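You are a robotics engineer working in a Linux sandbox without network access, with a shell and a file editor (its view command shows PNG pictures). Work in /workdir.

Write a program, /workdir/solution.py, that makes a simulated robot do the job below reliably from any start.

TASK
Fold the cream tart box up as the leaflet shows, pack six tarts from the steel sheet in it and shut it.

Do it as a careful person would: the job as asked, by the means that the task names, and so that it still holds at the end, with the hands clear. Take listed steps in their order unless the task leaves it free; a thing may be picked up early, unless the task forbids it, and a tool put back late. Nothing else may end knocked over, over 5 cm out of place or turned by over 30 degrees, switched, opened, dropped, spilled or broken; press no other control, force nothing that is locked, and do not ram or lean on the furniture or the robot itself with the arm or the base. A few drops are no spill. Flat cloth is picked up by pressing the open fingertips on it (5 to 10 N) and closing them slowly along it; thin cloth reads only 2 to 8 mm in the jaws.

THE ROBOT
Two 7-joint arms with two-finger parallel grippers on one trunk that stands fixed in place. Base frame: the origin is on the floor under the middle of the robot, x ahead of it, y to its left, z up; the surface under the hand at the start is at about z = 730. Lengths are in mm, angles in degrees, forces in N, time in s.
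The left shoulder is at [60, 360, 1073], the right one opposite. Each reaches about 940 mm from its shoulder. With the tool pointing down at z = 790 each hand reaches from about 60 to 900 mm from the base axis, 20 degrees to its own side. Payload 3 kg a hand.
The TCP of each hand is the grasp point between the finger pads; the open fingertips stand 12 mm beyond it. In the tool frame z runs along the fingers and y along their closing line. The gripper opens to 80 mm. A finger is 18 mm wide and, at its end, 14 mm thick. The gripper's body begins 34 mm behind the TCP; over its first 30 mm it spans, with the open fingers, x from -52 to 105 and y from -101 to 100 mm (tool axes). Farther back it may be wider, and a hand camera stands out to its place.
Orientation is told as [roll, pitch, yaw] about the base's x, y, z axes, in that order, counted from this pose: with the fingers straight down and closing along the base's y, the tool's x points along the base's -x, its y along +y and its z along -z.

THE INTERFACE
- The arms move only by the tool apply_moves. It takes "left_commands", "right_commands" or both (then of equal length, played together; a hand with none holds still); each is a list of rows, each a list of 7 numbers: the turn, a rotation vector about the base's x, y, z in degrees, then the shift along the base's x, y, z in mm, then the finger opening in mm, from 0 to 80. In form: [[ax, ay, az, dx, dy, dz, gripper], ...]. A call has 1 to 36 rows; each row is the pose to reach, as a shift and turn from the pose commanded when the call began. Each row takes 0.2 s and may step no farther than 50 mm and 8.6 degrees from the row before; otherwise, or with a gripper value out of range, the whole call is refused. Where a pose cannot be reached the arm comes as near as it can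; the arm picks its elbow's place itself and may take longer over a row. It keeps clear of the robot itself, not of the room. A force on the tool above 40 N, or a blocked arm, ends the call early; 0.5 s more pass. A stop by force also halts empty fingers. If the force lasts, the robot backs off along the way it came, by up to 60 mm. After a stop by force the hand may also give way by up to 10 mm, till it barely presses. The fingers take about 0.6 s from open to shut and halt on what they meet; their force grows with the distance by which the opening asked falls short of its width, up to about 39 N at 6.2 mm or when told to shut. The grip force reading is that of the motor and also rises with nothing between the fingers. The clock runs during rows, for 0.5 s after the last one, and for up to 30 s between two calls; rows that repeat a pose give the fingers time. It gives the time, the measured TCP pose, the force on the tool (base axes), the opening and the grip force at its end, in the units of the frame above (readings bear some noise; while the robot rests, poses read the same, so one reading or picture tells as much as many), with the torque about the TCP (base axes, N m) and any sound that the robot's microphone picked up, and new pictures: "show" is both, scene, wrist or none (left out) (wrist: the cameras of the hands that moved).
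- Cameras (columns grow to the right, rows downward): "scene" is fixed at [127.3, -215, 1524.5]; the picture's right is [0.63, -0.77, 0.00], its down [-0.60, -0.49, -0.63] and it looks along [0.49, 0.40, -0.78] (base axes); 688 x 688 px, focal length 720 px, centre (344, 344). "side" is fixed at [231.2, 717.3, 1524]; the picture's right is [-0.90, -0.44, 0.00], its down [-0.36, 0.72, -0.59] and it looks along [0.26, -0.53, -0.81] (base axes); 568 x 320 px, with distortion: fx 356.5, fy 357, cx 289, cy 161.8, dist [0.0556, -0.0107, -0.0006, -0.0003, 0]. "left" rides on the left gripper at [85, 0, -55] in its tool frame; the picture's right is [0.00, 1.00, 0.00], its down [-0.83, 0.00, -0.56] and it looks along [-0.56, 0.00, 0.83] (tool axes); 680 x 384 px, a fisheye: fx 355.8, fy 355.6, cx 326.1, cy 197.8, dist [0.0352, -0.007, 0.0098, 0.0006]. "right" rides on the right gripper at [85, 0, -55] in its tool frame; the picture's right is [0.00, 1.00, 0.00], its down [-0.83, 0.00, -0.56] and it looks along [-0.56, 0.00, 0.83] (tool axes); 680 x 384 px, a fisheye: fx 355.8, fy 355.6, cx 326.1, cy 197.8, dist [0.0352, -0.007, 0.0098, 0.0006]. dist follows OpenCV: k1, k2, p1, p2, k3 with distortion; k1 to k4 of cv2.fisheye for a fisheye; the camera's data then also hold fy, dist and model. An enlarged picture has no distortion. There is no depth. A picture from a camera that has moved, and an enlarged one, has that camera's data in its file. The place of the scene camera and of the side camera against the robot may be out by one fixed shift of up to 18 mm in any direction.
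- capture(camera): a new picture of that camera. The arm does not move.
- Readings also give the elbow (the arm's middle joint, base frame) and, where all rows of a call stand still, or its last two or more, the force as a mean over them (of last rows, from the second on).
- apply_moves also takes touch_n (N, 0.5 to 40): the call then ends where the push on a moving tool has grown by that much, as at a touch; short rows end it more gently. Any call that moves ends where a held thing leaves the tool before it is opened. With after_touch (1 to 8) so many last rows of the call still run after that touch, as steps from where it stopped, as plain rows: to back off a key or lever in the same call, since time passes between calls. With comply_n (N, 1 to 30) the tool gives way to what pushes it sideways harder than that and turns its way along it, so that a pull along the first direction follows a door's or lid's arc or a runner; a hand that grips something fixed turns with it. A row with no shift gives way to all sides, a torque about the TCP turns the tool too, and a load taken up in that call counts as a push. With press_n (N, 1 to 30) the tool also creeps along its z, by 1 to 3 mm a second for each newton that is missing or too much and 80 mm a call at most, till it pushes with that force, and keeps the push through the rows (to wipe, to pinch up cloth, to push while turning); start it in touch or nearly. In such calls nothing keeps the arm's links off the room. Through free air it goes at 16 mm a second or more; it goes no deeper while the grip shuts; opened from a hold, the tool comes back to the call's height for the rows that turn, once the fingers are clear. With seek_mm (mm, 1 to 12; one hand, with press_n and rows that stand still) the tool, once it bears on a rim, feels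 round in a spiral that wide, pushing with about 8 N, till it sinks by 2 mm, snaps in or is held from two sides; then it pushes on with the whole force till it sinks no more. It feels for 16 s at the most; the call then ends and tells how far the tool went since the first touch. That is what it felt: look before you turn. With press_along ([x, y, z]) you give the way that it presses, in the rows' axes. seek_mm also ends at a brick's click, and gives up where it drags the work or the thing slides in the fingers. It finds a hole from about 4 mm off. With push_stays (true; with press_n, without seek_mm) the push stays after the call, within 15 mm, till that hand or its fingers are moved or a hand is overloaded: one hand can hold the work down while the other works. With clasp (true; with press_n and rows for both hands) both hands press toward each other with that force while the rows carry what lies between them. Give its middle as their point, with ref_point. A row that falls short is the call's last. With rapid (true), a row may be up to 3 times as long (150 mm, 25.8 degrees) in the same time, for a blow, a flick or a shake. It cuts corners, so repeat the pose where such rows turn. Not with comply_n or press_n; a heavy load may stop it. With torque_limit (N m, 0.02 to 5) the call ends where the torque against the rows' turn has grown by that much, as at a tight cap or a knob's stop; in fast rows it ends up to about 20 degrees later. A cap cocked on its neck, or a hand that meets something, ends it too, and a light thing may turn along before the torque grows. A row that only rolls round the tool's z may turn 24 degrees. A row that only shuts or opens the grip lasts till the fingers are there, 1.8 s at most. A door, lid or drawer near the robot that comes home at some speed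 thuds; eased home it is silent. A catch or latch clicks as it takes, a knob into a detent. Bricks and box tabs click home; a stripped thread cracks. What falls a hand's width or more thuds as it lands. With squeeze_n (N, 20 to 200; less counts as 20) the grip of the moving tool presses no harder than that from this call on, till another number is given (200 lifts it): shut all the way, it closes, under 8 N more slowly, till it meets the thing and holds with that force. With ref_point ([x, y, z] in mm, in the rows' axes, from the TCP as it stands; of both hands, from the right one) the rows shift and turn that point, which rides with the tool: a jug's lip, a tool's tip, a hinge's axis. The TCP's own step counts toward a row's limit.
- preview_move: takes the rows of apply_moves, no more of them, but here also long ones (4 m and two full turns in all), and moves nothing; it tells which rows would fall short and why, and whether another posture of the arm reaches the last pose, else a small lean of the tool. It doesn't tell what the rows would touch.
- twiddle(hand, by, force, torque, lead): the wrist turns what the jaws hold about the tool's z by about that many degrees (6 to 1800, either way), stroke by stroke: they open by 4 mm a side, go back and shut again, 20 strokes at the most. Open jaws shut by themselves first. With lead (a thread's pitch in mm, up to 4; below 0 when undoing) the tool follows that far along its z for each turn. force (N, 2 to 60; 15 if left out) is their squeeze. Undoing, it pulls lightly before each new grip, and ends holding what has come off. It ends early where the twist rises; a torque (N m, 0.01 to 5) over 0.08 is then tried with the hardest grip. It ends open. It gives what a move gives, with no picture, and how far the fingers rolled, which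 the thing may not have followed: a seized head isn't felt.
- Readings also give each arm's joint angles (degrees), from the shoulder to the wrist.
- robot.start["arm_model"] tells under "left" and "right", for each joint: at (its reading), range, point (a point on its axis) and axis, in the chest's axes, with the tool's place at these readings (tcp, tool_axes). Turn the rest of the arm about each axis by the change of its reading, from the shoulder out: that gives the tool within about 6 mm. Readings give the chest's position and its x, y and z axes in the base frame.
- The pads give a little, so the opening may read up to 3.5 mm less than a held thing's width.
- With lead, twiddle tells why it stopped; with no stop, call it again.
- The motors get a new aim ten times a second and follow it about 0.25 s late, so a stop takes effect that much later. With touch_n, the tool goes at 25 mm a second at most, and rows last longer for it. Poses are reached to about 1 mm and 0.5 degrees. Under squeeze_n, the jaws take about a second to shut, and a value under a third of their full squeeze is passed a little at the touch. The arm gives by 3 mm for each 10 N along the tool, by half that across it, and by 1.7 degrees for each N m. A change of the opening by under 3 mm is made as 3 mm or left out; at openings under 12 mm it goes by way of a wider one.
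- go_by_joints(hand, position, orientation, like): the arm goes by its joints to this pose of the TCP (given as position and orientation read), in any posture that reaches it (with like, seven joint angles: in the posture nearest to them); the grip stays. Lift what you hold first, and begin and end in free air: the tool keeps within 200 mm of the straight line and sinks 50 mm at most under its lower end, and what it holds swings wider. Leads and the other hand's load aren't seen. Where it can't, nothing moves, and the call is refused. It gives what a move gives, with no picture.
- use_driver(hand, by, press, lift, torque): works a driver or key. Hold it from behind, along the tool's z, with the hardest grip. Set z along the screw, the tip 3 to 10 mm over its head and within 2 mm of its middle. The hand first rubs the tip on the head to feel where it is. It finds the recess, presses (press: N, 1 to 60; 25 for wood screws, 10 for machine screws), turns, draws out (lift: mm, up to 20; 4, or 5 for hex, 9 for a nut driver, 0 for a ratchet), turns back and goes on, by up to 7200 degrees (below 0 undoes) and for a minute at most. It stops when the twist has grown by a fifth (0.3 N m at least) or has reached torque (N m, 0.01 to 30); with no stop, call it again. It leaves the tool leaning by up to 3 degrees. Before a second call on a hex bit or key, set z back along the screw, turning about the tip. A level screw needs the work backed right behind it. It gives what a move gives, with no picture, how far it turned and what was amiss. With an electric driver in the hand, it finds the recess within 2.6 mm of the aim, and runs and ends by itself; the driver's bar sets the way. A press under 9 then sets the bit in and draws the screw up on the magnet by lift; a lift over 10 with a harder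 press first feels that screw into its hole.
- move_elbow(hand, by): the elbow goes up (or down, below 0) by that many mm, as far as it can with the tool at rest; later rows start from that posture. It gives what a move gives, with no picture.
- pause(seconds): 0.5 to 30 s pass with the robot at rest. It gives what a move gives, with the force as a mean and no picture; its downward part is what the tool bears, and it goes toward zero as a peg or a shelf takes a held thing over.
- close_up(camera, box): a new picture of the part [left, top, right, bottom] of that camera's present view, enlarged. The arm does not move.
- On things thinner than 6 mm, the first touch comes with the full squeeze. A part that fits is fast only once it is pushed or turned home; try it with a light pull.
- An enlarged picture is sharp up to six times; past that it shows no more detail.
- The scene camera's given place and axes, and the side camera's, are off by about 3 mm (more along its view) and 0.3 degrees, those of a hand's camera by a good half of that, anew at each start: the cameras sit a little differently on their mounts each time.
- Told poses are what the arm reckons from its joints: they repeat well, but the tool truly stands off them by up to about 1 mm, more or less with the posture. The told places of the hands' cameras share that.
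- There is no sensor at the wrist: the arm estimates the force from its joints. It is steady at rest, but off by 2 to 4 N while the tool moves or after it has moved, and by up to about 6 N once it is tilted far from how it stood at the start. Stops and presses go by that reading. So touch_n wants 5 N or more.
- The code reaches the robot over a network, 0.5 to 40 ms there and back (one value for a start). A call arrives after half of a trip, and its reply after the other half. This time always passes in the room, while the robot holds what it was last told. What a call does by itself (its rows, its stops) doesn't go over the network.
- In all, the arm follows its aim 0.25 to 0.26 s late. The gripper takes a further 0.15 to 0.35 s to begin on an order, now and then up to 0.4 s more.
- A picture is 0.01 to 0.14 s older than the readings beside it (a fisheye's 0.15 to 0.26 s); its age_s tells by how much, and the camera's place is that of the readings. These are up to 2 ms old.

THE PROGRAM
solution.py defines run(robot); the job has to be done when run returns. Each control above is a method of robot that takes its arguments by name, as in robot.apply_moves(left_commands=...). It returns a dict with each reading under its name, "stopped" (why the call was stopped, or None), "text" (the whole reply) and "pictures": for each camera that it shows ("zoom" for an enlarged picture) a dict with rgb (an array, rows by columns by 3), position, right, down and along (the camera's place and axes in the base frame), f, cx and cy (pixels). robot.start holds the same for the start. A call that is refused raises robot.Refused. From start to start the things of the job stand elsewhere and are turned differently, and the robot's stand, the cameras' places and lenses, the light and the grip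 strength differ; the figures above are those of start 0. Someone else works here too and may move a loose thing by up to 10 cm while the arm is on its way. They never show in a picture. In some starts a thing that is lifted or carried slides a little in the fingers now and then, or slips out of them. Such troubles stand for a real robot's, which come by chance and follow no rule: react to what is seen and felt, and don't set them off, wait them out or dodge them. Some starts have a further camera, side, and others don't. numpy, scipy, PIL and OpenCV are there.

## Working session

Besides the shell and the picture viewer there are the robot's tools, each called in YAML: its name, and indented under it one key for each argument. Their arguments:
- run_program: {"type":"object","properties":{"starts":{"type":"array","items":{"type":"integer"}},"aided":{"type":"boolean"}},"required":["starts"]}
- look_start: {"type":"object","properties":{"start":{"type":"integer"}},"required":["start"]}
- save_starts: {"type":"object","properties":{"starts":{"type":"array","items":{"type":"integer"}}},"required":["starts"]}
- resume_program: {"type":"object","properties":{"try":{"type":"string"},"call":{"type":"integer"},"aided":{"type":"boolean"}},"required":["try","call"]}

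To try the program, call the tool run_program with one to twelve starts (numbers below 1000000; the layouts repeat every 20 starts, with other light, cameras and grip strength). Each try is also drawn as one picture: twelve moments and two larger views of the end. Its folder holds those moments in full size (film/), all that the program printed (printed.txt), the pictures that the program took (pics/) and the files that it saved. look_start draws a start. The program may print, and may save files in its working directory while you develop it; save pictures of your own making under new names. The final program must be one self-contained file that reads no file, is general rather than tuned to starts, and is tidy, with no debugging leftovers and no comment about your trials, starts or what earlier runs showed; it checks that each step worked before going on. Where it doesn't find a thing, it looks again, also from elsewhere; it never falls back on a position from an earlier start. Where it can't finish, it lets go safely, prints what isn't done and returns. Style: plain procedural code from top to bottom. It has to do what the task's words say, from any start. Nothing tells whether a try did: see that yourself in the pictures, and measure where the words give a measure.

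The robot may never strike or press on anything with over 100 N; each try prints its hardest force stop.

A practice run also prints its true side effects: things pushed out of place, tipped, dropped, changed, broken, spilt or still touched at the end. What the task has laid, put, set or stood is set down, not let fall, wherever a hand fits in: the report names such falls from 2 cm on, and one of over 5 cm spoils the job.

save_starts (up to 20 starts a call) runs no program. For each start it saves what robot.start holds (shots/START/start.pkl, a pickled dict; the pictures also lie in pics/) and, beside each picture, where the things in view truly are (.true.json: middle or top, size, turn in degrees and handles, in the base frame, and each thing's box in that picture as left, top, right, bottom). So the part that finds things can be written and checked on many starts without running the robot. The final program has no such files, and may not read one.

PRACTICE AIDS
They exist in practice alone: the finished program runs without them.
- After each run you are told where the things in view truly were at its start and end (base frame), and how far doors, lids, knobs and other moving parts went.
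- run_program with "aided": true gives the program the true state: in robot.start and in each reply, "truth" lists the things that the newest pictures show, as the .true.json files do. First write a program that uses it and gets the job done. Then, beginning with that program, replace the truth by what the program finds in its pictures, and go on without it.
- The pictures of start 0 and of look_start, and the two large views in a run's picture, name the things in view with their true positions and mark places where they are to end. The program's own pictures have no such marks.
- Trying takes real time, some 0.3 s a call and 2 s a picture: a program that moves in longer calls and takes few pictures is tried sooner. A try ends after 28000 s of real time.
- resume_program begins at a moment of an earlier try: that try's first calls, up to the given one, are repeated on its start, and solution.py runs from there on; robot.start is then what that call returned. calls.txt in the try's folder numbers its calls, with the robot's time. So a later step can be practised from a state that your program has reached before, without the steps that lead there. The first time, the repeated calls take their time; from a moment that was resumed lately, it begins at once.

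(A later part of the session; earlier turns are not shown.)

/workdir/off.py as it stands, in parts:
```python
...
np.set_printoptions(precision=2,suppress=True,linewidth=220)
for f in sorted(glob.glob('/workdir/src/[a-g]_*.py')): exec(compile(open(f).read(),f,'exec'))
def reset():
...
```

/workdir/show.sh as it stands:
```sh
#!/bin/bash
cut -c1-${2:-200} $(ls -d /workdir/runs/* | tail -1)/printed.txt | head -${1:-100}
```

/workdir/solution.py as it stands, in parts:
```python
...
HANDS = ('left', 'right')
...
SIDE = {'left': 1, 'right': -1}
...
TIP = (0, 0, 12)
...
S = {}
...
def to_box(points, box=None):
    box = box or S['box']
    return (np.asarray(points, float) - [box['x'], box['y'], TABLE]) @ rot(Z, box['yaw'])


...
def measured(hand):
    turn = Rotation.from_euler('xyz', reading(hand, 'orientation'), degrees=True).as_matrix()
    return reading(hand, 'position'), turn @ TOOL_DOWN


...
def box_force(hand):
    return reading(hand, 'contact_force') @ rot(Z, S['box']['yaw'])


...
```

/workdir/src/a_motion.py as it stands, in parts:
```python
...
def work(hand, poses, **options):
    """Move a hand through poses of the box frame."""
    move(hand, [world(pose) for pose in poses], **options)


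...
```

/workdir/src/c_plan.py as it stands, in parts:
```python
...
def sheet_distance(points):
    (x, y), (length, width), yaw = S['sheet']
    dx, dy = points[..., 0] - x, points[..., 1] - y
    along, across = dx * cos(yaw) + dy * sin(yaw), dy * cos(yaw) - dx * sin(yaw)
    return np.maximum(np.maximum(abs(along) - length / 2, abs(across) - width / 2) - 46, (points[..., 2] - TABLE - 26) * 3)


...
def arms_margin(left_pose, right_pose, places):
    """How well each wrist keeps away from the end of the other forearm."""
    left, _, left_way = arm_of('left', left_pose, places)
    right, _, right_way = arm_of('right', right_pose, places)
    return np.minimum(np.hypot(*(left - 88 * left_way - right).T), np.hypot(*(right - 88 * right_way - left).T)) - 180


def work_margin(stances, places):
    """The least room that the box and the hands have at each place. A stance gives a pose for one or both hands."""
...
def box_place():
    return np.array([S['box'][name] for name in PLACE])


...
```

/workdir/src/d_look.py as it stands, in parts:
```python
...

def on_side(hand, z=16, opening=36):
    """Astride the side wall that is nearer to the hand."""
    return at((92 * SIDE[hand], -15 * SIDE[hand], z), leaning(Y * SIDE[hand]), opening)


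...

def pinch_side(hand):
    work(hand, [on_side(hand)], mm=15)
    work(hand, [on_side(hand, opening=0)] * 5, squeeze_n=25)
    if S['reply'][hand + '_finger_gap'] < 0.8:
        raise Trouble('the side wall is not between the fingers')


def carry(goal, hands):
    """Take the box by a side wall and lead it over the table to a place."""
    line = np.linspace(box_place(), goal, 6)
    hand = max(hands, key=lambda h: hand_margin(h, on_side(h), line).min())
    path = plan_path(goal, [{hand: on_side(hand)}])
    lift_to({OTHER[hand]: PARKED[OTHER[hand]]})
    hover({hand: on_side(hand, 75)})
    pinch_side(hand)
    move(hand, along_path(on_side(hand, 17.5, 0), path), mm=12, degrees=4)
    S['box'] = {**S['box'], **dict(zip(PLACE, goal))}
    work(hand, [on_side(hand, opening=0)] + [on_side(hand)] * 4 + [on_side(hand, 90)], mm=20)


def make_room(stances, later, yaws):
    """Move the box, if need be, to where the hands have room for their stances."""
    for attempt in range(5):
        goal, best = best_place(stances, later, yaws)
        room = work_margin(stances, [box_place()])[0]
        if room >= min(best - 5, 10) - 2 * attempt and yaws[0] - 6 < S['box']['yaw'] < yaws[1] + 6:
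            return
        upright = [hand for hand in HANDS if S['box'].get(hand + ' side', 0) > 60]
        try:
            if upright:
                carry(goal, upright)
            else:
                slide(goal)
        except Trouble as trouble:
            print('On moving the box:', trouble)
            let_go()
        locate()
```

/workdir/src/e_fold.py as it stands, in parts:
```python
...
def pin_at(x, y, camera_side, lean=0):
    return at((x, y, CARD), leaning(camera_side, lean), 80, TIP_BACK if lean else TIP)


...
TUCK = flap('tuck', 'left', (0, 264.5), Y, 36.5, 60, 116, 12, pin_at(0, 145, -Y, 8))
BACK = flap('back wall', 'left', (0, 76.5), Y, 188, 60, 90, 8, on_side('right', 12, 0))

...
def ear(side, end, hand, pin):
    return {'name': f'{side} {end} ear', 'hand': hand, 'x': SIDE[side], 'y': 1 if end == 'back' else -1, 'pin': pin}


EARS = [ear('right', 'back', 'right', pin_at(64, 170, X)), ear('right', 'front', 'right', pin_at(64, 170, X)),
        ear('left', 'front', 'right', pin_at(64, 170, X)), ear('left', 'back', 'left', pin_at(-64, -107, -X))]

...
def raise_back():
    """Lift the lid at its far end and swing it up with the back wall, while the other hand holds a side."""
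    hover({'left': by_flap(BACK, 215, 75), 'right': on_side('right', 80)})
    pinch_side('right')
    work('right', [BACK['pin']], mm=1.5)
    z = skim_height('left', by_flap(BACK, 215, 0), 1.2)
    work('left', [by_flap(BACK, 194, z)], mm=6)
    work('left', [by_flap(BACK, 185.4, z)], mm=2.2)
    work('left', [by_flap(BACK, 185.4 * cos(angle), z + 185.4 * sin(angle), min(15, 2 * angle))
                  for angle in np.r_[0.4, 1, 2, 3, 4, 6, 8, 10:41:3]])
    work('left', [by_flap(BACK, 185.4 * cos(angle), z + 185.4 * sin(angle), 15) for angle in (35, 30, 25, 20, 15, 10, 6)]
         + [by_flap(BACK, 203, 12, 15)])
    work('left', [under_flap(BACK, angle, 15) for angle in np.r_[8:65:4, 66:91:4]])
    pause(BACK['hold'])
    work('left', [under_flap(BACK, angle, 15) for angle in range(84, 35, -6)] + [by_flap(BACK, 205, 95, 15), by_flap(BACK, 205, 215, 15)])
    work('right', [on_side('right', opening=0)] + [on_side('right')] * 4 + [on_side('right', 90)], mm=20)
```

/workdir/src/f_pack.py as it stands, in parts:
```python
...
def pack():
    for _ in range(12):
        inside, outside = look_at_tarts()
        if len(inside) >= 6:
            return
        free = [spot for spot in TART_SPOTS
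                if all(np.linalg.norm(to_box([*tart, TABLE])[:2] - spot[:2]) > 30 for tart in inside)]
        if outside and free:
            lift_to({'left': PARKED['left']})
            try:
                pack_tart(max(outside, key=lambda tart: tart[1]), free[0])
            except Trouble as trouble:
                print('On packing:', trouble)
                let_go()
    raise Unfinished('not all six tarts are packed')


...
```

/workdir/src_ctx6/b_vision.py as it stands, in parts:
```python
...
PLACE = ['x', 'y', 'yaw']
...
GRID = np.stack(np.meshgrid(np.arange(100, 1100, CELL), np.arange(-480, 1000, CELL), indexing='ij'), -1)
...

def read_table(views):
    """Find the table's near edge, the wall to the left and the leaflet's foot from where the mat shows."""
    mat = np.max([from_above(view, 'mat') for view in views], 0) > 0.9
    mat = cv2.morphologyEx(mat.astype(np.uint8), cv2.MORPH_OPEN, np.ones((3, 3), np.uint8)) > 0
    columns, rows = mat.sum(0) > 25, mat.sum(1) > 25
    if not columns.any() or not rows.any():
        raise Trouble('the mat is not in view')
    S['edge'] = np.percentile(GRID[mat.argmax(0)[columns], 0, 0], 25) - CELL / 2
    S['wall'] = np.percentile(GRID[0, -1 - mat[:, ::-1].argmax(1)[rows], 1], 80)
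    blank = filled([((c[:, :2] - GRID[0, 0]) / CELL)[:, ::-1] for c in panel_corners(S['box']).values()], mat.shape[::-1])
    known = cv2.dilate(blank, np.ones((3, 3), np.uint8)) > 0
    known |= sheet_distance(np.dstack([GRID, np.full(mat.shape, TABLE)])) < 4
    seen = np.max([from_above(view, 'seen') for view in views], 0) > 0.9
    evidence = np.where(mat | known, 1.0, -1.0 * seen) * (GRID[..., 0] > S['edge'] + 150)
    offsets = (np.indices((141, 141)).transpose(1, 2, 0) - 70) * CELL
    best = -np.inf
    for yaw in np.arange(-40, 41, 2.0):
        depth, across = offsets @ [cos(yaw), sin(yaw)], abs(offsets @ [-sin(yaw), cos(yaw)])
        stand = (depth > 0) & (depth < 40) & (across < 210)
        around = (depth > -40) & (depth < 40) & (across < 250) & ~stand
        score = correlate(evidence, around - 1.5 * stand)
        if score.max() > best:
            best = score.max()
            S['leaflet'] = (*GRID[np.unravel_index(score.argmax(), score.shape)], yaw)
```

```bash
        if len(s)==2: c.append((f'arms{i}',arms_margin(s['left'],s['right'],P)[0]))
    return ' '.join('%s:%.0f'%kv for kv in sorted(c,key=lambda kv:kv[1])[:3])
for s,l in L.items():
    reset(); S.update(l); S['wall']=max(S['wall'],650); print(s,'edge',S['edge'],'leaflet',np.array(S['leaflet']),box_place())
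    walls=[flap_stances(p) for p in SIDES]+[ear_stances(p) for p in EARS]+[front_stances()]
    lid=back_stances()+pack_stances()+shut_stances()
    J=[(p['name'],walls[i],sum(walls[i+1:],[]),WALL_YAWS,{p['name']:80}) for i,p in enumerate(SIDES+EARS)]+[('front',walls[6],[],WALL_YAWS,LOCKED_FRONT)]
    J+=[(p['name'],flap_stances(p),flap_stances(WINGS[1]),WING_YAWS,{p['name']:90}) for p in WINGS]+[('tuck',flap_stances(TUCK),lid,LID_YAWS,{'tuck':65}),('back',back_stances(),lid,LID_YAWS,{'back wall':35}),('pack',pack_stances(),lid,LID_YAWS,{}),('shut',shut_stances(),[],LID_YAWS,{})]
    for name,st,later,yaws,upd in J:
        t=time.time(); goal,best=best_place(st,later,yaws); room=work_margin(st,[box_place()])[0]
        if not(room>=min(best-5,10) and yaws[0]-6<S['box']['yaw']<yaws[1]+6):
            S['box']={**S['box'],**dict(zip(PLACE,goal))}; print('   %-16s room %.0f -> %s %.0f %.1fs  %s'%(name,room,goal,best,time.time()-t,why(st,goal)))
        elif room<10: print('   %-16s stays %.0f'%(name,room))
        S['box']={**S['box'],**upd}
E
python3 t6.py
```

```text
20 edge 390.0 leaflet [752. 196.   2.] [540.96 283.33 -22.23]
   right side       room -64 -> [526. 272.  55.] 20 0.1s  arms3:20 r1:22 box:28
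   right back ear   room -25 -> [562. 221.  63.] -1 0.1s  box:-1 arms3:-0 l0:1
   right front ear  room -17 -> [490. 275.  33.] 21 0.1s  r2:21 box:21 l0:30
   left front ear   room -122 -> [445. 239.  11.] 5 0.1s  box:5 r0:6 l0:13
   left back ear    room 2 -> [493. 338.  37.] 26 0.1s  box:26 arms4:35 arms3:58
   left wing        room -99 -> [655. 239.  93.] 9 0.0s  box:9 r0:9 r1:9
   right wing       stays 3
   tuck             room -52 -> [496. 167.   8.] 17 0.0s  box:17 r0:17 r1:17
   back             room -29 -> [520. 155.  19.] -10 0.0s  box:-10 l0:-9 arms2:-9
   pack             room -10 -> [517. 185.  19.] 20 0.0s  box:20 r1:23 r3:47
   shut             room -2 -> [517. 278.  19.] 21 0.0s  r0:21 arms1:54 box:69
21 edge 290.0 leaflet [672. 384.  -2.] [487.92 308.03  42.58]
   right side       room -5 -> [465. 296.  54.] 14 0.1s  box:14 arms3:14 arms0:29
   left side        stays 5
   right back ear   room -35 -> [477. 263.  69.] 0 0.1s  box:0 arms3:0 l0:1
   right front ear  room -6 -> [381. 260.  20.] 16 0.1s  l0:16 l1:16 l2:16
   left front ear   room 7 -> [372. 266.  18.] 13 0.1s  l0:13 l1:13 l2:13
   left wing        room -83 -> [564. 266.  91.] 16 0.1s  r0:16 r1:16 r2:16
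   tuck             room -109 -> [456. 179.  19.] 20 0.0s  box:20 l0:22 l1:22
   back             room -12 -> [417. 140.  17.] -5 0.0s  arms2:-5 box:-4 l0:-3
   pack             room -4 -> [417. 167.  18.] 22 0.0s  box:22 r3:61 r2:63
   shut             room -2 -> [366. 170.   3.] 20 0.0s  r0:20 box:26 l0:36
24 edge 290.0 leaflet [644. 288.   2.] [412.65 182.82   8.57]
   right side       room -29 -> [441. 161.  39.] 20 0.1s  arms3:20 r0:22 r1:22
   left side        room 9 -> [447. 158.  45.] 19 0.1s  box:19 arms3:19 l1:21
   right back ear   room -16 -> [480. 110.  52.] 5 0.1s  box:5 arms3:5 arms4:32
   right front ear  room -8 -> [402. 188.  18.] 26 0.1s  l0:26 l1:26 l2:26
   left wing        room -81 -> [555. 170.  92.] 8 0.0s  box:8 r0:8 r1:8
   right wing       stays 4
   tuck             room -51 -> [510.  95.  19.] 27 0.0s  box:27 arms0:49 arms3:52
   back             room 2 -> [447.  53.  17.] 11 0.0s  arms2:11 box:11 l1:12
   shut             room -2 -> [393.  71.  -1.] 21 0.0s  r0:21 box:25 l0:64
25 edge 238.0 leaflet [608. 308.  -6.] [411.17 173.89  -1.68]
   right side       room -37 -> [410. 200.  34.] 6 0.1s  box:6 arms3:6 r1:9
   left side        room -3 -> [413. 197.  37.] 2 0.1s  box:2 arms3:3 l1:3
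   right back ear   room -40 -> [428. 152.  48.] -8 0.1s  r0:-8 r1:-8 arms3:-8
   right front ear  room -8 -> [389. 242.  21.] 20 0.1s  l0:20 l1:20 l2:20
   left front ear   room 8 -> [359. 203.  12.] 18 0.1s  l0:18 l1:18 l2:18
   left wing        room -83 -> [503. 155.  77.] -1 0.0s  box:-1 l3:-1 r0:-0
   right wing       room -1 -> [497. 131.  84.] 7 0.0s  box:7 l0:7 l1:7
   tuck             room -73 -> [458. 119.  19.] 20 0.0s  box:20 l1:23 l2:24
   back             room 1 -> [443.  89.  18.] 6 0.0s  arms2:6 box:6 l1:7
   pack             room 6 -> [443. 101.  15.] 21 0.0s  box:21 r1:23 r3:35
   shut             room -2 -> [446. 173.  18.] 20 0.0s  r0:20 box:28 l0:34
27 edge 290.0 leaflet [736. -12.  10.] [441.13 116.67  16.66]
   right side       room -5 -> [441. 143.  42.] 19 0.1s  box:19 r0:26 r1:27
   right back ear   room -17 -> [486. 122.  63.] 20 0.1s  arms3:20 box:21 l0:25
   right front ear  room -6 -> [399. 209.  21.] 26 0.1s  l0:26 l1:26 l2:26
   left wing        room -81 -> [576. 161.  80.] 20 0.0s  arms3:20 r0:21 r1:21
   tuck             room -73 -> [525.  59.  19.] 21 0.0s  box:21 arms0:56 arms3:59
   back             room 7 -> [450.  35.  17.] 13 0.0s  arms2:13 l1:14 box:14
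   shut             room -2 -> [540.  68.  17.] 20 0.0s  r0:20 box:28 arms1:40
33 edge 238.0 leaflet [720.  32.   2.] [537.74 152.58  34.51]
   right side       room 3 -> [509. 146.  40.] 20 0.1s  arms3:20 r1:21 box:27
   right back ear   room -23 -> [497. 119.  63.] 20 0.1s  arms3:20 box:28 arms4:46
   right front ear  room -6 -> [392. 227.  20.] 22 0.1s  l0:22 l1:22 l2:22
   left wing        room -82 -> [527. 149.  78.] 20 0.1s  arms3:20 l3:21 l0:22
   tuck             room -106 -> [560.  38.  19.] 20 0.0s  box:20 arms0:59 arms3:63
   back             stays 8
```

```bash
cd /workdir; python3 - <<'E'
def sub(f,*pairs):
    s=open(f).read()
    for a,b in pairs:
        assert s.count(a)>=1,(f,a); s=s.replace(a,b)
    open(f,'w').write(s)
sub('src/e_fold.py',
("""EARS = [ear('right', 'back', 'right', pin_at(64, 170, X)), ear('right', 'front', 'right', pin_at(64, 170, X)),
        ear('left', 'front', 'right', pin_at(64, 170, X)), ear('left', 'back', 'left', pin_at(-64, -107, -X))]""",
"""EARS = [ear('right', 'back', 'right', pin_at(72, 195, X, 14)), ear('left', 'back', 'left', pin_at(-64, -107, -X)),
        ear('right', 'front', 'right', pin_at(64, 170, X)), ear('left', 'front', 'right', pin_at(64, 170, X))]"""),
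("on_side('right', 12, 0))","on_side('right', 12, 0, -25))"),
("'right': on_side('right', 80)})\n    pinch_side('right')","'right': on_side('right', 80, y=-25)})\n    pinch_side('right', -25)"),
("    work('right', [on_side('right', opening=0)] + [on_side('right')] * 4 + [on_side('right', 90)], mm=20)\n","    release_side('right', -25)\n"))
sub('src/d_look.py',
("""def on_side(hand, z=16, opening=36):""","""def on_side(hand, z=16, opening=36, y=20):"""),
("(92 * SIDE[hand], -15 * SIDE[hand], z)","(92 * SIDE[hand], y, z)"),
("""def pinch_side(hand):
    work(hand, [on_side(hand)], mm=15)
    work(hand, [on_side(hand, opening=0)] * 5, squeeze_n=25)""","""def pinch_side(hand, y=20):
    work(hand, [on_side(hand, y=y)], mm=15)
    work(hand, [on_side(hand, opening=0, y=y)] * 5, squeeze_n=25)"""),
("def carry(","""def release_side(hand, y=20):
    work(hand, [on_side(hand, opening=0, y=y)] + [on_side(hand, y=y)] * 4 + [on_side(hand, 90, y=y)], mm=20)


def carry("""),
("    work(hand, [on_side(hand, opening=0)] + [on_side(hand)] * 4 + [on_side(hand, 90)], mm=20)\n","    release_side(hand)\n"),
("min(best - 5, 10)","min(best - 5, 4)"),
("    read_table(views)","    S['sheet top'] = 26\n    read_table(views)"))
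sub('src/c_plan.py',
("TABLE - 26) * 3","TABLE - S['sheet top']) * 3"),
("""    return np.minimum(np.hypot(*(left - 88 * left_way - right).T), np.hypot(*(right - 88 * right_way - left).T)) - 180""",
"""    apart = np.minimum(np.hypot(*(left - 88 * left_way - right).T), np.hypot(*(right - 88 * right_way - left).T))
    return np.hypot(apart, (left_pose[0][2] - right_pose[0][2]) / 2) - 180"""))
sub('src/f_pack.py',("        if len(inside) >= 6:\n","        if len(inside) >= 6:\n            S['sheet top'] = 10\n"))
sub('t6.py',("S.update(l);","S.update(l); S['sheet top']=26;"),("min(best-5,10)","min(best-5,4)"),("        t=time.time(); goal","        if name=='shut': S['sheet top']=10\n        t=time.time(); goal"),("room<10","room<4"))
sub('src/b_vision.py',("S['wall'] = np.percentile(GRID[0, -1 - mat[:, ::-1].argmax(1)[rows], 1], 80)","S['wall'] = np.percentile(GRID[0, -1 - mat[:, ::-1].argmax(1)[rows], 1], 90)"))
E
cat > src/z_dev.py <<'E'


# ---- development harness
import json, time, traceback
np.set_printoptions(precision=1, suppress=True, linewidth=200)
RESUME = None
LAST = 99
D = {'T': {}, 'n': 0, 'tarts': [], 'fmax': 0}
TN = {'lid flap': 'tuck'}
def log(*a):
    with open('log.txt', 'a') as f: print('%4d %5.0f' % (D['n'], S['reply'].get('time', 0)), *a, file=f)
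def note(r):
    ts = r.get('truth') or []
    for t in ts:
        n = t['name'].replace('cream tart box ', '')
        n = n.replace('left', 'R').replace('right', 'left').replace('R', 'right').replace('lid wing', 'wing'); n = TN.get(n, n)
        D['T'][n] = t
    if any(t['name'] == 'tart' for t in ts): D['tarts'] = [t['centre'] for t in ts if t['name'] == 'tart']
class Spy:
    def __init__(s, r): s.r = r; s.start = r.start; s.Refused = r.Refused
    def __getattr__(s, k):
        def f(**kw):
            r = getattr(s.r, k)(**kw); D['n'] += 1; note(r)
            if k == 'apply_moves':
                ls = [l[:150] for l in r['text'].split('\n') if 'short by' in l or 'sound' in l or 'heard' in l]
                if ls or r['stopped']: log('   !!', (r['stopped'] or '')[:150], ls)
                with open('moves.txt', 'a') as o:
                    print(D['n'], '%.1f' % r['time'], [x.name for x in traceback.extract_stack() if x.name not in ('f', 'w', 'move_both', 'move', 'work')][-1], end=' ', file=o)
                    if 'box' in S:
                        keep = S['reply']; S['reply'] = r
                        for h in HANDS:
                            p, A = measured(h); print(h[0].upper() + ('*' if h + '_commands' in kw else ''), to_box(p + A @ TIP), 'F', box_force(h), 'g%.1f/%.1f' % (r[h + '_finger_gap'], r[h + '_finger_force']), 'q3 %.0f' % r[h + '_joint angles'][2], end=' | ', file=o)
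                        S['reply'] = keep
                    print(file=o)
            return r
        return f
def short(n): return ''.join(w[0] for w in n.split()) if ' ' in n else n
def boxstr(b): return '(%.1f %.1f %.1f) ' % (b['x'], b['y'], b['yaw']) + ' '.join('%s=%.0f' % (short(k), v) for k, v in b.items() if k not in PLACE and abs(v) > 0.5)
def truthstr():
    t = D['T'].get('cream tart box')
    if not t: return ''
    return 'TRUE (%d %d %d t%d) ' % (*t['centre'][:2], t['yaw'], t['tilt']) + ' '.join('%s=%.0f' % (short(k), v['now']) for k, v in D['T'].items() if abs(v.get('now', 0)) > 0.5)
def wrap(name, before=None, after=None):
    g = globals()[name]
    def w(*a, **k):
        if before: before(*a, **k)
        r = g(*a, **k)
        if after: after(r, *a, **k)
        return r
    w.__name__ = name; globals()[name] = w
wrap('fit', after=lambda r, *a, **k: D.update(fit=r))
wrap('contradiction', after=lambda r, views, box: log('     fit', boxstr({k: box[k] for k in PLACE}), 'n %d spread %.2f contra %.2f' % (D['fit'][1], D['fit'][2], r)))
wrap('locate', after=lambda r, *a, **k: log('  located', 'moved %.1f' % r, boxstr(S['box']), '|', truthstr()))
wrap('survey', after=lambda r: log('  survey', boxstr(S['box']), truthstr(), 'edge', S['edge'], 'wall', S['wall'], 'leaflet', np.array(S['leaflet']), np.array(S['sheet'][0]), np.array(S['sheet'][1]), S['mount']))
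wrap('slide', before=lambda g: log('  slide to', g))
wrap('carry', before=lambda g, h: log('  carry to', g))
wrap('make_room', after=lambda r, st, *a: log('  room %.0f' % work_margin(st, [box_place()])[0]))
wrap('roll_front', after=lambda r: log('  thickness', r))
wrap('look_at_tarts', after=lambda r: log('  tarts in', [to_box([*t, 730])[:2].round().tolist() for t in r[0]], 'out', [t.round().tolist() for t in r[1]], 'TRUE', D['tarts']))
_print = print
def print(*a, **k):
    if 'file' not in k: log('PRINT', *[str(x)[:200] for x in a])
    _print(*a, **k)
_steps = steps
def plain(v):
    if isinstance(v, dict): return {k: plain(x) for k, x in v.items()}
    if isinstance(v, (list, tuple, np.ndarray)): return [plain(x) for x in v]
    return v.item() if isinstance(v, np.generic) else v
def steps():
    for i, st in enumerate(_steps()):
        if (RESUME and i < RESUME['step']) or i > LAST: continue
        log('STEP', i, st[0].__name__, st[1]['name'] if len(st) > 1 and isinstance(st[1], dict) else '')
        with open('state.jsonl', 'a') as f: _print(json.dumps({'step': i, 'call': D['n'], 'S': plain({k: v for k, v in S.items() if k not in ('robot', 'reply', 'aim')})}), file=f)
        yield st
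_begin = begin
def begin(robot):
    robot = Spy(robot); note(robot.start)
    if not RESUME: return _begin(robot)
    S.update(RESUME['S']); D['n'] = RESUME['call']; S.update(robot=robot, reply=robot.start, chest=np.array(S['chest']))
    for k in ('mount', 'shoulder'): S[k] = {h: np.array(v) for h, v in S[k].items()}
    S['aim'] = {h: measured(h) + (min(80, robot.start[h + '_finger_gap']),) for h in HANDS}
E
cat > dev.py <<'E'
#!/usr/bin/env python3
"""dev.py [last] | dev.py RUN STEP [last]: build solution.py with the harness"""
import sys,glob,json,py_compile
s=''.join(open(f).read() for f in sorted(glob.glob('/workdir/src/[a-g]_*.py')))+open('/workdir/src/z_dev.py').read()
a=sys.argv[1:]
if len(a)>=2:
    d=glob.glob('/workdir/runs/'+a[0]+'*')[0]
    st=[j for j in map(json.loads,open(d+'/state.jsonl')) if j['step']==int(a[1])][0]
    s=s.replace('RESUME = None','RESUME = '+repr(st)); print(d.split('/')[-1],'call',st['call']); a=a[2:]
if a: s=s.replace('LAST = 99','LAST = '+a[0])
open('/workdir/solution.py','w').write(s); py_compile.compile('/workdir/solution.py',doraise=True)
E
chmod +x dev.py; ./dev.py; python3 t6.py | awk '{print substr($0,1,90)}' | grep -c room; head -5 runs/064_start25/calls.txt
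```

```text
32
1 5.6 s apply_moves
2 6.7 s go_by_joints
3 7.8 s go_by_joints
4 7.8 s preview_move
5 7.8 s preview_move
```

run_program:
  starts: [26,25,20]
  aided: true

```text
start 26: the program ran to its end; ended at 333 s after 166 calls; force stops 0; side effects: none; picture: runs/065_start26/film.png
truly, at the start (base frame, mm): cream tart box middle [495.0, 252.0, 731.0], turned 2.0 degrees; tart middle [569.0, -103.0, 744.0], turned -48.0 degrees; cream tart box inside top [495.0, 253.0, 733.0], turned 2.0 degrees; tart middle [506.0, -19.0, 744.0], turned 27.0 degrees; tart middle [579.0, -29.0, 744.0], turned -23.0 degrees; tart middle [651.0, -39.0, 744.0], turned -73.0 degrees; tart middle [496.0, -93.0, 744.0], turned 2.0 degrees; tart middle [641.0, -113.0, 744.0], turned -98.0 degrees; steel sheet middle [574.0, -66.0, 734.0], turned 82.0 degrees; cream tart box right side middle [609.0, 256.0, 731.0], turned to 0.0 degrees (shut 90.0, open 0.0); cream tart box front wall middle [498.0, 152.0, 731.0], turned to -0.0 degrees (shut 90.0, open 0.0); cream tart box back wall middle [491.0, 351.0, 731.0], turned to -0.0 degrees (shut 90.0, open 0.0); cream tart box right front ear middle [612.0, 154.0, 731.0], turned to -0.0 degrees (shut 90.0, open 0.0); cream tart box wall top middle [499.0, 126.0, 731.0], turned to -0.0 degrees (shut 90.0, open 0.0); cream tart box right back ear middle [605.0, 354.0, 731.0], turned to 0.0 degrees (shut 90.0, open 0.0); cream tart box inner wall middle [500.0, 101.0, 731.0], turned to 0.0 degrees (shut 90.0, open 0.0)
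truly, at the end (base frame, mm): cream tart box middle [559.0, 207.0, 732.0], turned 64.0 degrees; tart middle [569.0, -103.0, 744.0], turned -48.0 degrees; cream tart box inside top [557.0, 208.0, 733.0], turned 64.0 degrees; tart middle [506.0, -19.0, 744.0], turned 27.0 degrees; tart middle [579.0, -29.0, 744.0], turned -23.0 degrees; tart middle [651.0, -39.0, 744.0], turned -73.0 degrees; tart middle [496.0, -93.0, 744.0], turned 2.0 degrees; tart middle [641.0, -113.0, 744.0], turned -98.0 degrees; cream tart box right back ear middle [513.0, 337.0, 754.0], turned to -0.6 degrees (shut 90.0, open 0.0); cream tart box left side middle [516.0, 120.0, 753.0], turned to 74.8 degrees (shut 90.0, open 0.0); cream tart box left back ear middle [445.0, 176.0, 759.0], turned to 52.9 degrees (shut 90.0, open 0.0); cream tart box right lid wing middle [429.0, 387.0, 732.0], turned to 0.3 degrees (shut 90.0, open 0.0); cream tart box left front ear middle [608.0, 75.0, 753.0], turned to 0.0 degrees (shut 90.0, open 0.0); cream tart box right side middle [601.0, 293.0, 754.0], turned to 79.8 degrees (shut 90.0, open 0.0); cream tart box back wall middle [470.0, 251.0, 732.0], turned to -0.1 degrees (shut 90.0, open 0.0); cream tart box lid middle [385.0, 292.0, 731.0], turned to 0.1 degrees (shut 90.0, open 0.0)
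truly, parts that move: cream tart box right side turns from 90 (shut) to 0 (open) degrees: 0 at the start, 0 to 134.5 on the way, 79.8 at the end; cream tart box front wall turns from 90 (shut) to 0 (open) degrees: -0 at the start, -0 to -0 on the way, 0 at the end; cream tart box back wall turns from 90 (shut) to 0 (open) degrees: -0 at the start, -0.1 to 0.1 on the way, -0.1 at the end; cream tart box right front ear turns from 90 (shut) to 0 (open) degrees: -0 at the start, -0.7 to -0 on the way, -0.6 at the end; cream tart box wall top turns from 90 (shut) to 0 (open) degrees: -0 at the start, -0 to -0 on the way, 0 at the end; cream tart box right back ear turns from 90 (shut) to 0 (open) degrees: 0 at the start, -0.6 to 0.2 on the way, -0.6 at the end; cream tart box inner wall turns from 90 (shut) to 0 (open) degrees: 0 at the start, 0 to 0 on the way, -0 at the end; cream tart box lid turns from 90 (shut) to 0 (open) degrees: 0 at the start, 0 to 0.1 on the way, 0.1 at the end
Trouble: a hand fell short of its aim
On letting go: a hand fell short of its aim
Trouble: a hand fell short of its aim
Trouble: a hand fell short of its aim
Trouble: a hand fell short of its aim
Trouble: a hand fell short of its aim
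Not done: the right back ear is not folded in

start 25: the program ran to its end; ended at 167 s after 94 calls; force stops 1, the hardest at 40 N; side effects: none; picture: runs/065_start25/film.png
truly, at the start (base frame, mm): cream tart box middle [411.0, 174.0, 731.0], turned -2.0 degrees; tart middle [553.0, -94.0, 744.0], turned -74.0 degrees; cream tart box inside top [412.0, 176.0, 733.0], turned -2.0 degrees; tart middle [409.0, -72.0, 744.0], turned 26.0 degrees; tart middle [397.0, -145.0, 744.0], turned 1.0 degrees; tart middle [470.0, -156.0, 744.0], turned -49.0 degrees; tart middle [481.0, -83.0, 744.0], turned -24.0 degrees; tart middle [542.0, -167.0, 744.0], turned -99.0 degrees; cream tart box right side middle [526.0, 171.0, 731.0], turned to 0.0 degrees (shut 90.0, open 0.0); cream tart box right back ear middle [528.0, 270.0, 731.0], turned to 0.0 degrees (shut 90.0, open 0.0); cream tart box right front ear middle [522.0, 69.0, 731.0], turned to -0.0 degrees (shut 90.0, open 0.0); leaflet middle [703.0, 292.0, 863.0], turned -96.0 degrees; cream tart box back wall middle [414.0, 274.0, 731.0], turned to -0.0 degrees (shut 90.0, open 0.0); cream tart box front wall middle [409.0, 75.0, 731.0], turned to -0.0 degrees (shut 90.0, open 0.0); cream tart box wall top middle [408.0, 49.0, 731.0], turned to -0.0 degrees (shut 90.0, open 0.0); basket middle [455.0, -375.0, 748.0], turned -90.0 degrees
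truly, at the end (base frame, mm): cream tart box middle [414.0, 221.0, 732.0], turned 38.0 degrees; tart middle [553.0, -94.0, 744.0], turned -74.0 degrees; cream tart box inside top [413.0, 222.0, 733.0], turned 38.0 degrees; tart middle [409.0, -72.0, 744.0], turned 26.0 degrees; tart middle [397.0, -145.0, 744.0], turned 1.0 degrees; tart middle [470.0, -156.0, 744.0], turned -49.0 degrees; tart middle [481.0, -83.0, 744.0], turned -24.0 degrees; tart middle [542.0, -167.0, 744.0], turned -99.0 degrees; cream tart box left side middle [326.0, 150.0, 738.0], turned to 16.3 degrees (shut 90.0, open 0.0); cream tart box left front ear middle [389.0, 71.0, 738.0], turned to -0.2 degrees (shut 90.0, open 0.0); cream tart box right lid wing middle [374.0, 439.0, 732.0], turned to 0.7 degrees (shut 90.0, open 0.0); cream tart box right back ear middle [442.0, 369.0, 732.0], turned to -0.0 degrees (shut 90.0, open 0.0); cream tart box lid middle [294.0, 372.0, 732.0], turned to 0.0 degrees (shut 90.0, open 0.0); cream tart box front wall middle [476.0, 143.0, 732.0], turned to 0.1 degrees (shut 90.0, open 0.0); cream tart box back wall middle [353.0, 298.0, 732.0], turned to -0.0 degrees (shut 90.0, open 0.0); cream tart box wall top middle [492.0, 123.0, 732.0], turned to -0.0 degrees (shut 90.0, open 0.0)
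truly, parts that move: cream tart box right side turns from 90 (shut) to 0 (open) degrees: 0 at the start, 0 to 1.4 on the way, -0 at the end; cream tart box right back ear turns from 90 (shut) to 0 (open) degrees: 0 at the start, 0 to 0.2 on the way, -0 at the end; cream tart box right front ear turns from 90 (shut) to 0 (open) degrees: -0 at the start, -0 to 0.1 on the way, 0.1 at the end; cream tart box back wall turns from 90 (shut) to 0 (open) degrees: -0 at the start, -0.1 to 0.1 on the way, -0 at the end; cream tart box front wall turns from 90 (shut) to 0 (open) degrees: -0 at the start, -0.2 to 0.1 on the way, 0.1 at the end; cream tart box wall top turns from 90 (shut) to 0 (open) degrees: -0 at the start, -0 to -0 on the way, -0 at the end; cream tart box right lid wing turns from 90 (shut) to 0 (open) degrees: 0 at the start, 0 to 0.8 on the way, 0.7 at the end; cream tart box lid flap turns from 90 (shut) to 0 (open) degrees: 0 at the start, 0 to 0 on the way, -0 at the end
Trouble: a hand fell short of its aim
On moving the box: stopped in row 4 (right hand): the force on the tool passed its limit at 40 N (the readings are from after the stop); the commanded pose is now the measured one
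Not done: the box cannot be made out

start 20: the program ran to its end; ended at 356 s after 186 calls; force stops 0; side effects: none; picture: runs/065_start20/film.png
truly, at the start (base frame, mm): cream tart box middle [540.0, 284.0, 731.0], turned -22.0 degrees; tart middle [479.0, 15.0, 744.0], turned 94.0 degrees; cream tart box inside top [540.0, 286.0, 733.0], turned -22.0 degrees; tart middle [557.0, -53.0, 744.0], turned 169.0 degrees; tart middle [484.0, -59.0, 744.0], turned 119.0 degrees; tart middle [630.0, -48.0, 744.0], turned -141.0 degrees; tart middle [624.0, 26.0, 744.0], turned -166.0 degrees; tart middle [552.0, 21.0, 744.0], turned 144.0 degrees; cream tart box back wall middle [577.0, 376.0, 731.0], turned to -0.0 degrees (shut 90.0, open 0.0); cream tart box lid middle [613.0, 463.0, 731.0], turned to 0.0 degrees (shut 90.0, open 0.0); cream tart box left back ear middle [472.0, 419.0, 731.0], turned to 0.0 degrees (shut 90.0, open 0.0); cream tart box left lid wing middle [518.0, 505.0, 731.0], turned to 0.0 degrees (shut 90.0, open 0.0); cream tart box right back ear middle [683.0, 332.0, 731.0], turned to 0.0 degrees (shut 90.0, open 0.0); cream tart box right lid wing middle [710.0, 426.0, 731.0], turned to 0.0 degrees (shut 90.0, open 0.0); basket middle [605.0, -275.0, 748.0], turned -90.0 degrees; cream tart box left side middle [434.0, 327.0, 731.0], turned to 0.0 degrees (shut 90.0, open 0.0)
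truly, at the end (base frame, mm): cream tart box middle [541.0, 250.0, 732.0], turned 64.0 degrees; tart middle [479.0, 15.0, 744.0], turned 94.0 degrees; cream tart box inside top [540.0, 251.0, 733.0], turned 64.0 degrees; tart middle [557.0, -53.0, 744.0], turned 169.0 degrees; tart middle [484.0, -59.0, 744.0], turned 119.0 degrees; tart middle [630.0, -48.0, 744.0], turned -141.0 degrees; tart middle [624.0, 26.0, 744.0], turned -166.0 degrees; tart middle [552.0, 21.0, 744.0], turned 144.0 degrees; cream tart box right back ear middle [495.0, 379.0, 754.0], turned to -1.2 degrees (shut 90.0, open 0.0); cream tart box left side middle [498.0, 163.0, 753.0], turned to 74.3 degrees (shut 90.0, open 0.0); cream tart box left back ear middle [429.0, 219.0, 759.0], turned to 55.0 degrees (shut 90.0, open 0.0); cream tart box right lid wing middle [412.0, 430.0, 732.0], turned to 0.6 degrees (shut 90.0, open 0.0); cream tart box left front ear middle [590.0, 118.0, 753.0], turned to -0.0 degrees (shut 90.0, open 0.0); cream tart box right side middle [584.0, 335.0, 754.0], turned to 80.7 degrees (shut 90.0, open 0.0); cream tart box back wall middle [452.0, 294.0, 732.0], turned to -0.1 degrees (shut 90.0, open 0.0); cream tart box lid middle [368.0, 336.0, 732.0], turned to 0.1 degrees (shut 90.0, open 0.0)
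truly, parts that move: cream tart box back wall turns from 90 (shut) to 0 (open) degrees: -0 at the start, -0.2 to 0.2 on the way, -0.1 at the end; cream tart box lid turns from 90 (shut) to 0 (open) degrees: 0 at the start, -0.2 to 0.1 on the way, 0.1 at the end; cream tart box left back ear turns from 90 (shut) to 0 (open) degrees: 0 at the start, 0 to 98.5 on the way, 55 at the end; cream tart box left lid wing turns from 90 (shut) to 0 (open) degrees: 0 at the start, 0 to 0.2 on the way, 0.1 at the end; cream tart box right back ear turns from 90 (shut) to 0 (open) degrees: 0 at the start, -2.6 to 0.2 on the way, -1.2 at the end; cream tart box right lid wing turns from 90 (shut) to 0 (open) degrees: 0 at the start, 0 to 0.6 on the way, 0.6 at the end; cream tart box left side turns from 90 (shut) to 0 (open) degrees: 0 at the start, 0 to 133.2 on the way, 74.3 at the end; cream tart box left front ear turns from 90 (shut) to 0 (open) degrees: -0 at the start, -0 to -0 on the way, -0 at the end
Trouble: a hand fell short of its aim
Trouble: a hand fell short of its aim
Trouble: a hand fell short of its aim
Trouble: a hand fell short of its aim
Trouble: a hand fell short of its aim
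Not done: the right back ear is not folded in
```

```bash
cd /workdir; cut -c1-230 runs/065_start26/log.txt | head -60; echo; cut -c1-230 runs/065_start25/log.txt | grep -v "   fit" 
```

```text
   0     0 STEP 0 survey 
   5     6      fit (493.5 252.3 2.1)  n 188 spread 0.41 contra 0.00
  12    16      fit (494.9 251.8 2.3)  n 670 spread 0.17 contra 0.00
  12    16   survey (494.9 251.8 2.3)  TRUE (495 252 2 t0)  edge 338.0 wall 784.0 leaflet [752. 228.  -2.] [573.  -65.6] [ 73.9 146.7] {'left': array([ 0.1,  0.7, -1.3, -0. ,  0.2, -0.1,  0. ]), 'right': array([ 0.6, -0. ,  0. , -
  12    16 STEP 1 do_flap right side
  12    16   slide to [495. 227.  49.]
  15    21      fit (494.7 251.8 2.1)  n 258 spread 0.12 contra 0.00
  24    37      fit (495.4 232.2 44.0)  n 287 spread 0.23 contra 0.07
  24    37   located moved 21.7 (495.4 232.2 44.0)  | TRUE (494 232 44 t0) 
  24    37   room 12
  27    40      fit (494.6 233.2 44.0)  n 364 spread 0.14 contra 0.04
  44    91      fit (497.3 233.9 44.5)  n 280 spread 0.23 contra 0.06
  44    91   located moved 3.4 (497.3 233.9 44.5) rs=8 | TRUE (497 233 44 t0) rs=9
  44    91   room 12
  47    94      fit (497.3 233.8 44.6)  n 383 spread 0.15 contra 0.04
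  64   145      fit (498.6 234.4 44.7)  n 296 spread 0.23 contra 0.05
  64   145   located moved 1.8 (498.6 234.4 44.7) rs=78 | TRUE (498 234 45 t0) rs=79
  64   145 STEP 2 do_flap left side
  64   145   room 5
  67   149      fit (497.7 234.9 44.6)  n 367 spread 0.14 contra 0.00
  84   200      fit (498.4 235.3 44.8)  n 308 spread 0.22 contra 0.02
  84   200   located moved 1.0 (498.4 235.3 44.8) rs=78 ls=80 | TRUE (498 234 45 t0) ls=80 lfe=-1 lbe=-1 rs=79
  84   200 STEP 3 do_ear right back ear
  84   200   carry to [501. 221.  55.]
  89   208      fit (496.7 234.6 44.9)  n 162 spread 0.34 contra 0.00
  97   220      fit (502.7 221.2 55.2)  n 391 spread 0.21 contra 0.03
  97   220   located moved 2.0 (502.7 221.2 55.2) rs=78 ls=80 | TRUE (502 221 55 t0) ls=80 lfe=-1 lbe=-1 rs=79
  97   220   room 20
 100   224      fit (503.2 222.2 55.4)  n 371 spread 0.12 contra 0.04
 105   229    !!  ['right hand out of reach, approached as far as the arm can: row 11 (row 11: the arm would meet the other arm; short by 7.0 mm and 4.0 degrees)']
 105   232 PRINT Trouble: a hand fell short of its aim
 106   232    !!  ['right hand out of reach, approached as far as the arm can: row 11 (row 11: the arm would meet the other arm; short by 10.0 mm and 0.0 degrees)']
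 106   236 PRINT On letting go: a hand fell short of its aim
 107   236    !!  ['right hand out of reach, approached as far as the arm can: row 6 (row 6: the arm would meet the other arm; short by 7.0 mm and 0.0 degrees)']
 108   238    !!  ['right hand out of reach, approached as far as the arm can: row 1 (row 1: the arm would meet the other arm; short by 28.0 mm and 0.0 degrees)']
 115   256      fit (517.1 220.8 56.6)  n 394 spread 0.19 contra 0.05
 115   256   located moved 15.8 (517.1 220.8 56.6) rs=78 ls=80 rbe=82 | TRUE (517 220 56 t0) ls=80 lfe=-1 lbe=-1 rbe=50 rs=78
 115   256   room 24
 118   260      fit (518.3 221.9 57.0)  n 384 spread 0.13 contra 0.04
 123   266    !!  ['right hand out of reach, approached as far as the arm can: row 11 (row 11: the arm would meet the other arm; short by 8.0 mm and 5.0 degrees)']
 123   268 PRINT Trouble: a hand fell short of its aim
 128   276      fit (528.0 217.1 58.4)  n 377 spread 0.21 contra 0.05
 128   276   located moved 12.6 (528.0 217.1 58.4) rs=78 ls=80 rbe=82 | TRUE (528 217 58 t0) ls=80 lfe=-1 lbe=-1 rbe=52 rs=75
 128   276   room 28
 131   280      fit (529.2 218.1 58.8)  n 388 spread 0.12 contra 0.04
 136   286    !!  ['right hand out of reach, approached as far as the arm can: row 11 (row 11: the arm would meet the other arm; short by 8.0 mm and 5.0 degrees)']
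 136   288 PRINT Trouble: a hand fell short of its aim
 141   295      fit (538.3 212.9 60.2)  n 376 spread 0.23 contra 0.06
 141   295   located moved 12.0 (538.3 212.9 60.2) rs=78 ls=80 rbe=82 | TRUE (538 213 60 t0) ls=80 lfe=-1 lbe=-1 rbe=52 rs=75
 141   295   room 21
 144   299      fit (540.1 213.9 60.5)  n 375 spread 0.14 contra 0.04
 149   304    !!  ['right hand out of reach, approached as far as the arm can: row 11 (row 11: the arm would meet the other arm; short by 8.0 mm and 5.0 degrees)']
 149   307 PRINT Trouble: a hand fell short of its aim
 153   313      fit (549.8 210.8 62.3)  n 376 spread 0.22 contra 0.05
 153   313   located moved 13.4 (549.8 210.8 62.3) rs=78 ls=80 rbe=82 | TRUE (550 210 62 t0) ls=80 lfe=-1 lbe=-1 rbe=53 rs=74
 153   313   room 10
 156   317      fit (550.5 211.5 62.6)  n 414 spread 0.12 contra 0.06
 161   322    !!  ['right hand out of reach, approached as far as the arm can: row 11 (row 11: the arm would meet the other arm; short by 8.0 mm and 5.0 degrees)']
 161   325 PRINT Trouble: a hand fell short of its aim
 165   331      fit (559.3 208.1 64.0)  n 392 spread 0.21 contra 0.03

   0     0 STEP 0 survey 
  12    16   survey (411.8 174.1 -1.4)  TRUE (411 174 -2 t0)  edge 238.0 wall 732.0 leaflet [608. 308.  -6.] [ 474.7 -117.6] [ 75.3 145.6] {'left': array([-1.2,  1.1,  0.1,  0.1,  0.2, -0.2,  0. ]), 'right': array([ 0. , -0.3,  0.
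  12    16 STEP 1 do_flap right side
  12    16   slide to [410. 200.  34.]
  24    39   located moved 26.2 (410.4 198.7 26.4)  | TRUE (409 199 26 t0) 
  24    39   slide to [410. 200.  34.]
  35    54   located moved 3.7 (409.0 201.6 33.1)  | TRUE (409 201 33 t0) 
  35    54   room 5
  48    74    !!  ['right hand out of reach, approached as far as the arm can: row 21 (row 21: the arm would meet the other arm; short by 4.0 mm and 0.0 degrees)']
  55   108   located moved 2.2 (410.7 202.0 33.3) rs=6 | TRUE (411 202 33 t0) rs=6
  55   108   room 5
  68   128    !!  ['right hand out of reach, approached as far as the arm can: row 21 (row 21: the arm would meet the other arm; short by 7.0 mm and 0.0 degrees)']
  68   133 PRINT Trouble: a hand fell short of its aim
  73   140   located moved 27.0 (432.1 217.5 33.7) rs=48 | TRUE (432 217 33 t0) ls=1 lw=1 rs=50
  73   140   slide to [410. 200.  34.]
  79   147    !! stopped in row 4 (right hand): the force on the tool passed its limit at 40 N (the readings are from after the stop); the commanded pose is now the me []
  79   149 PRINT On moving the box: stopped in row 4 (right hand): the force on the tool passed its limit at 40 N (the readings are from after the stop); the commanded pose is now the measured one
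  94   166 PRINT Not done: the box cannot be made out
```

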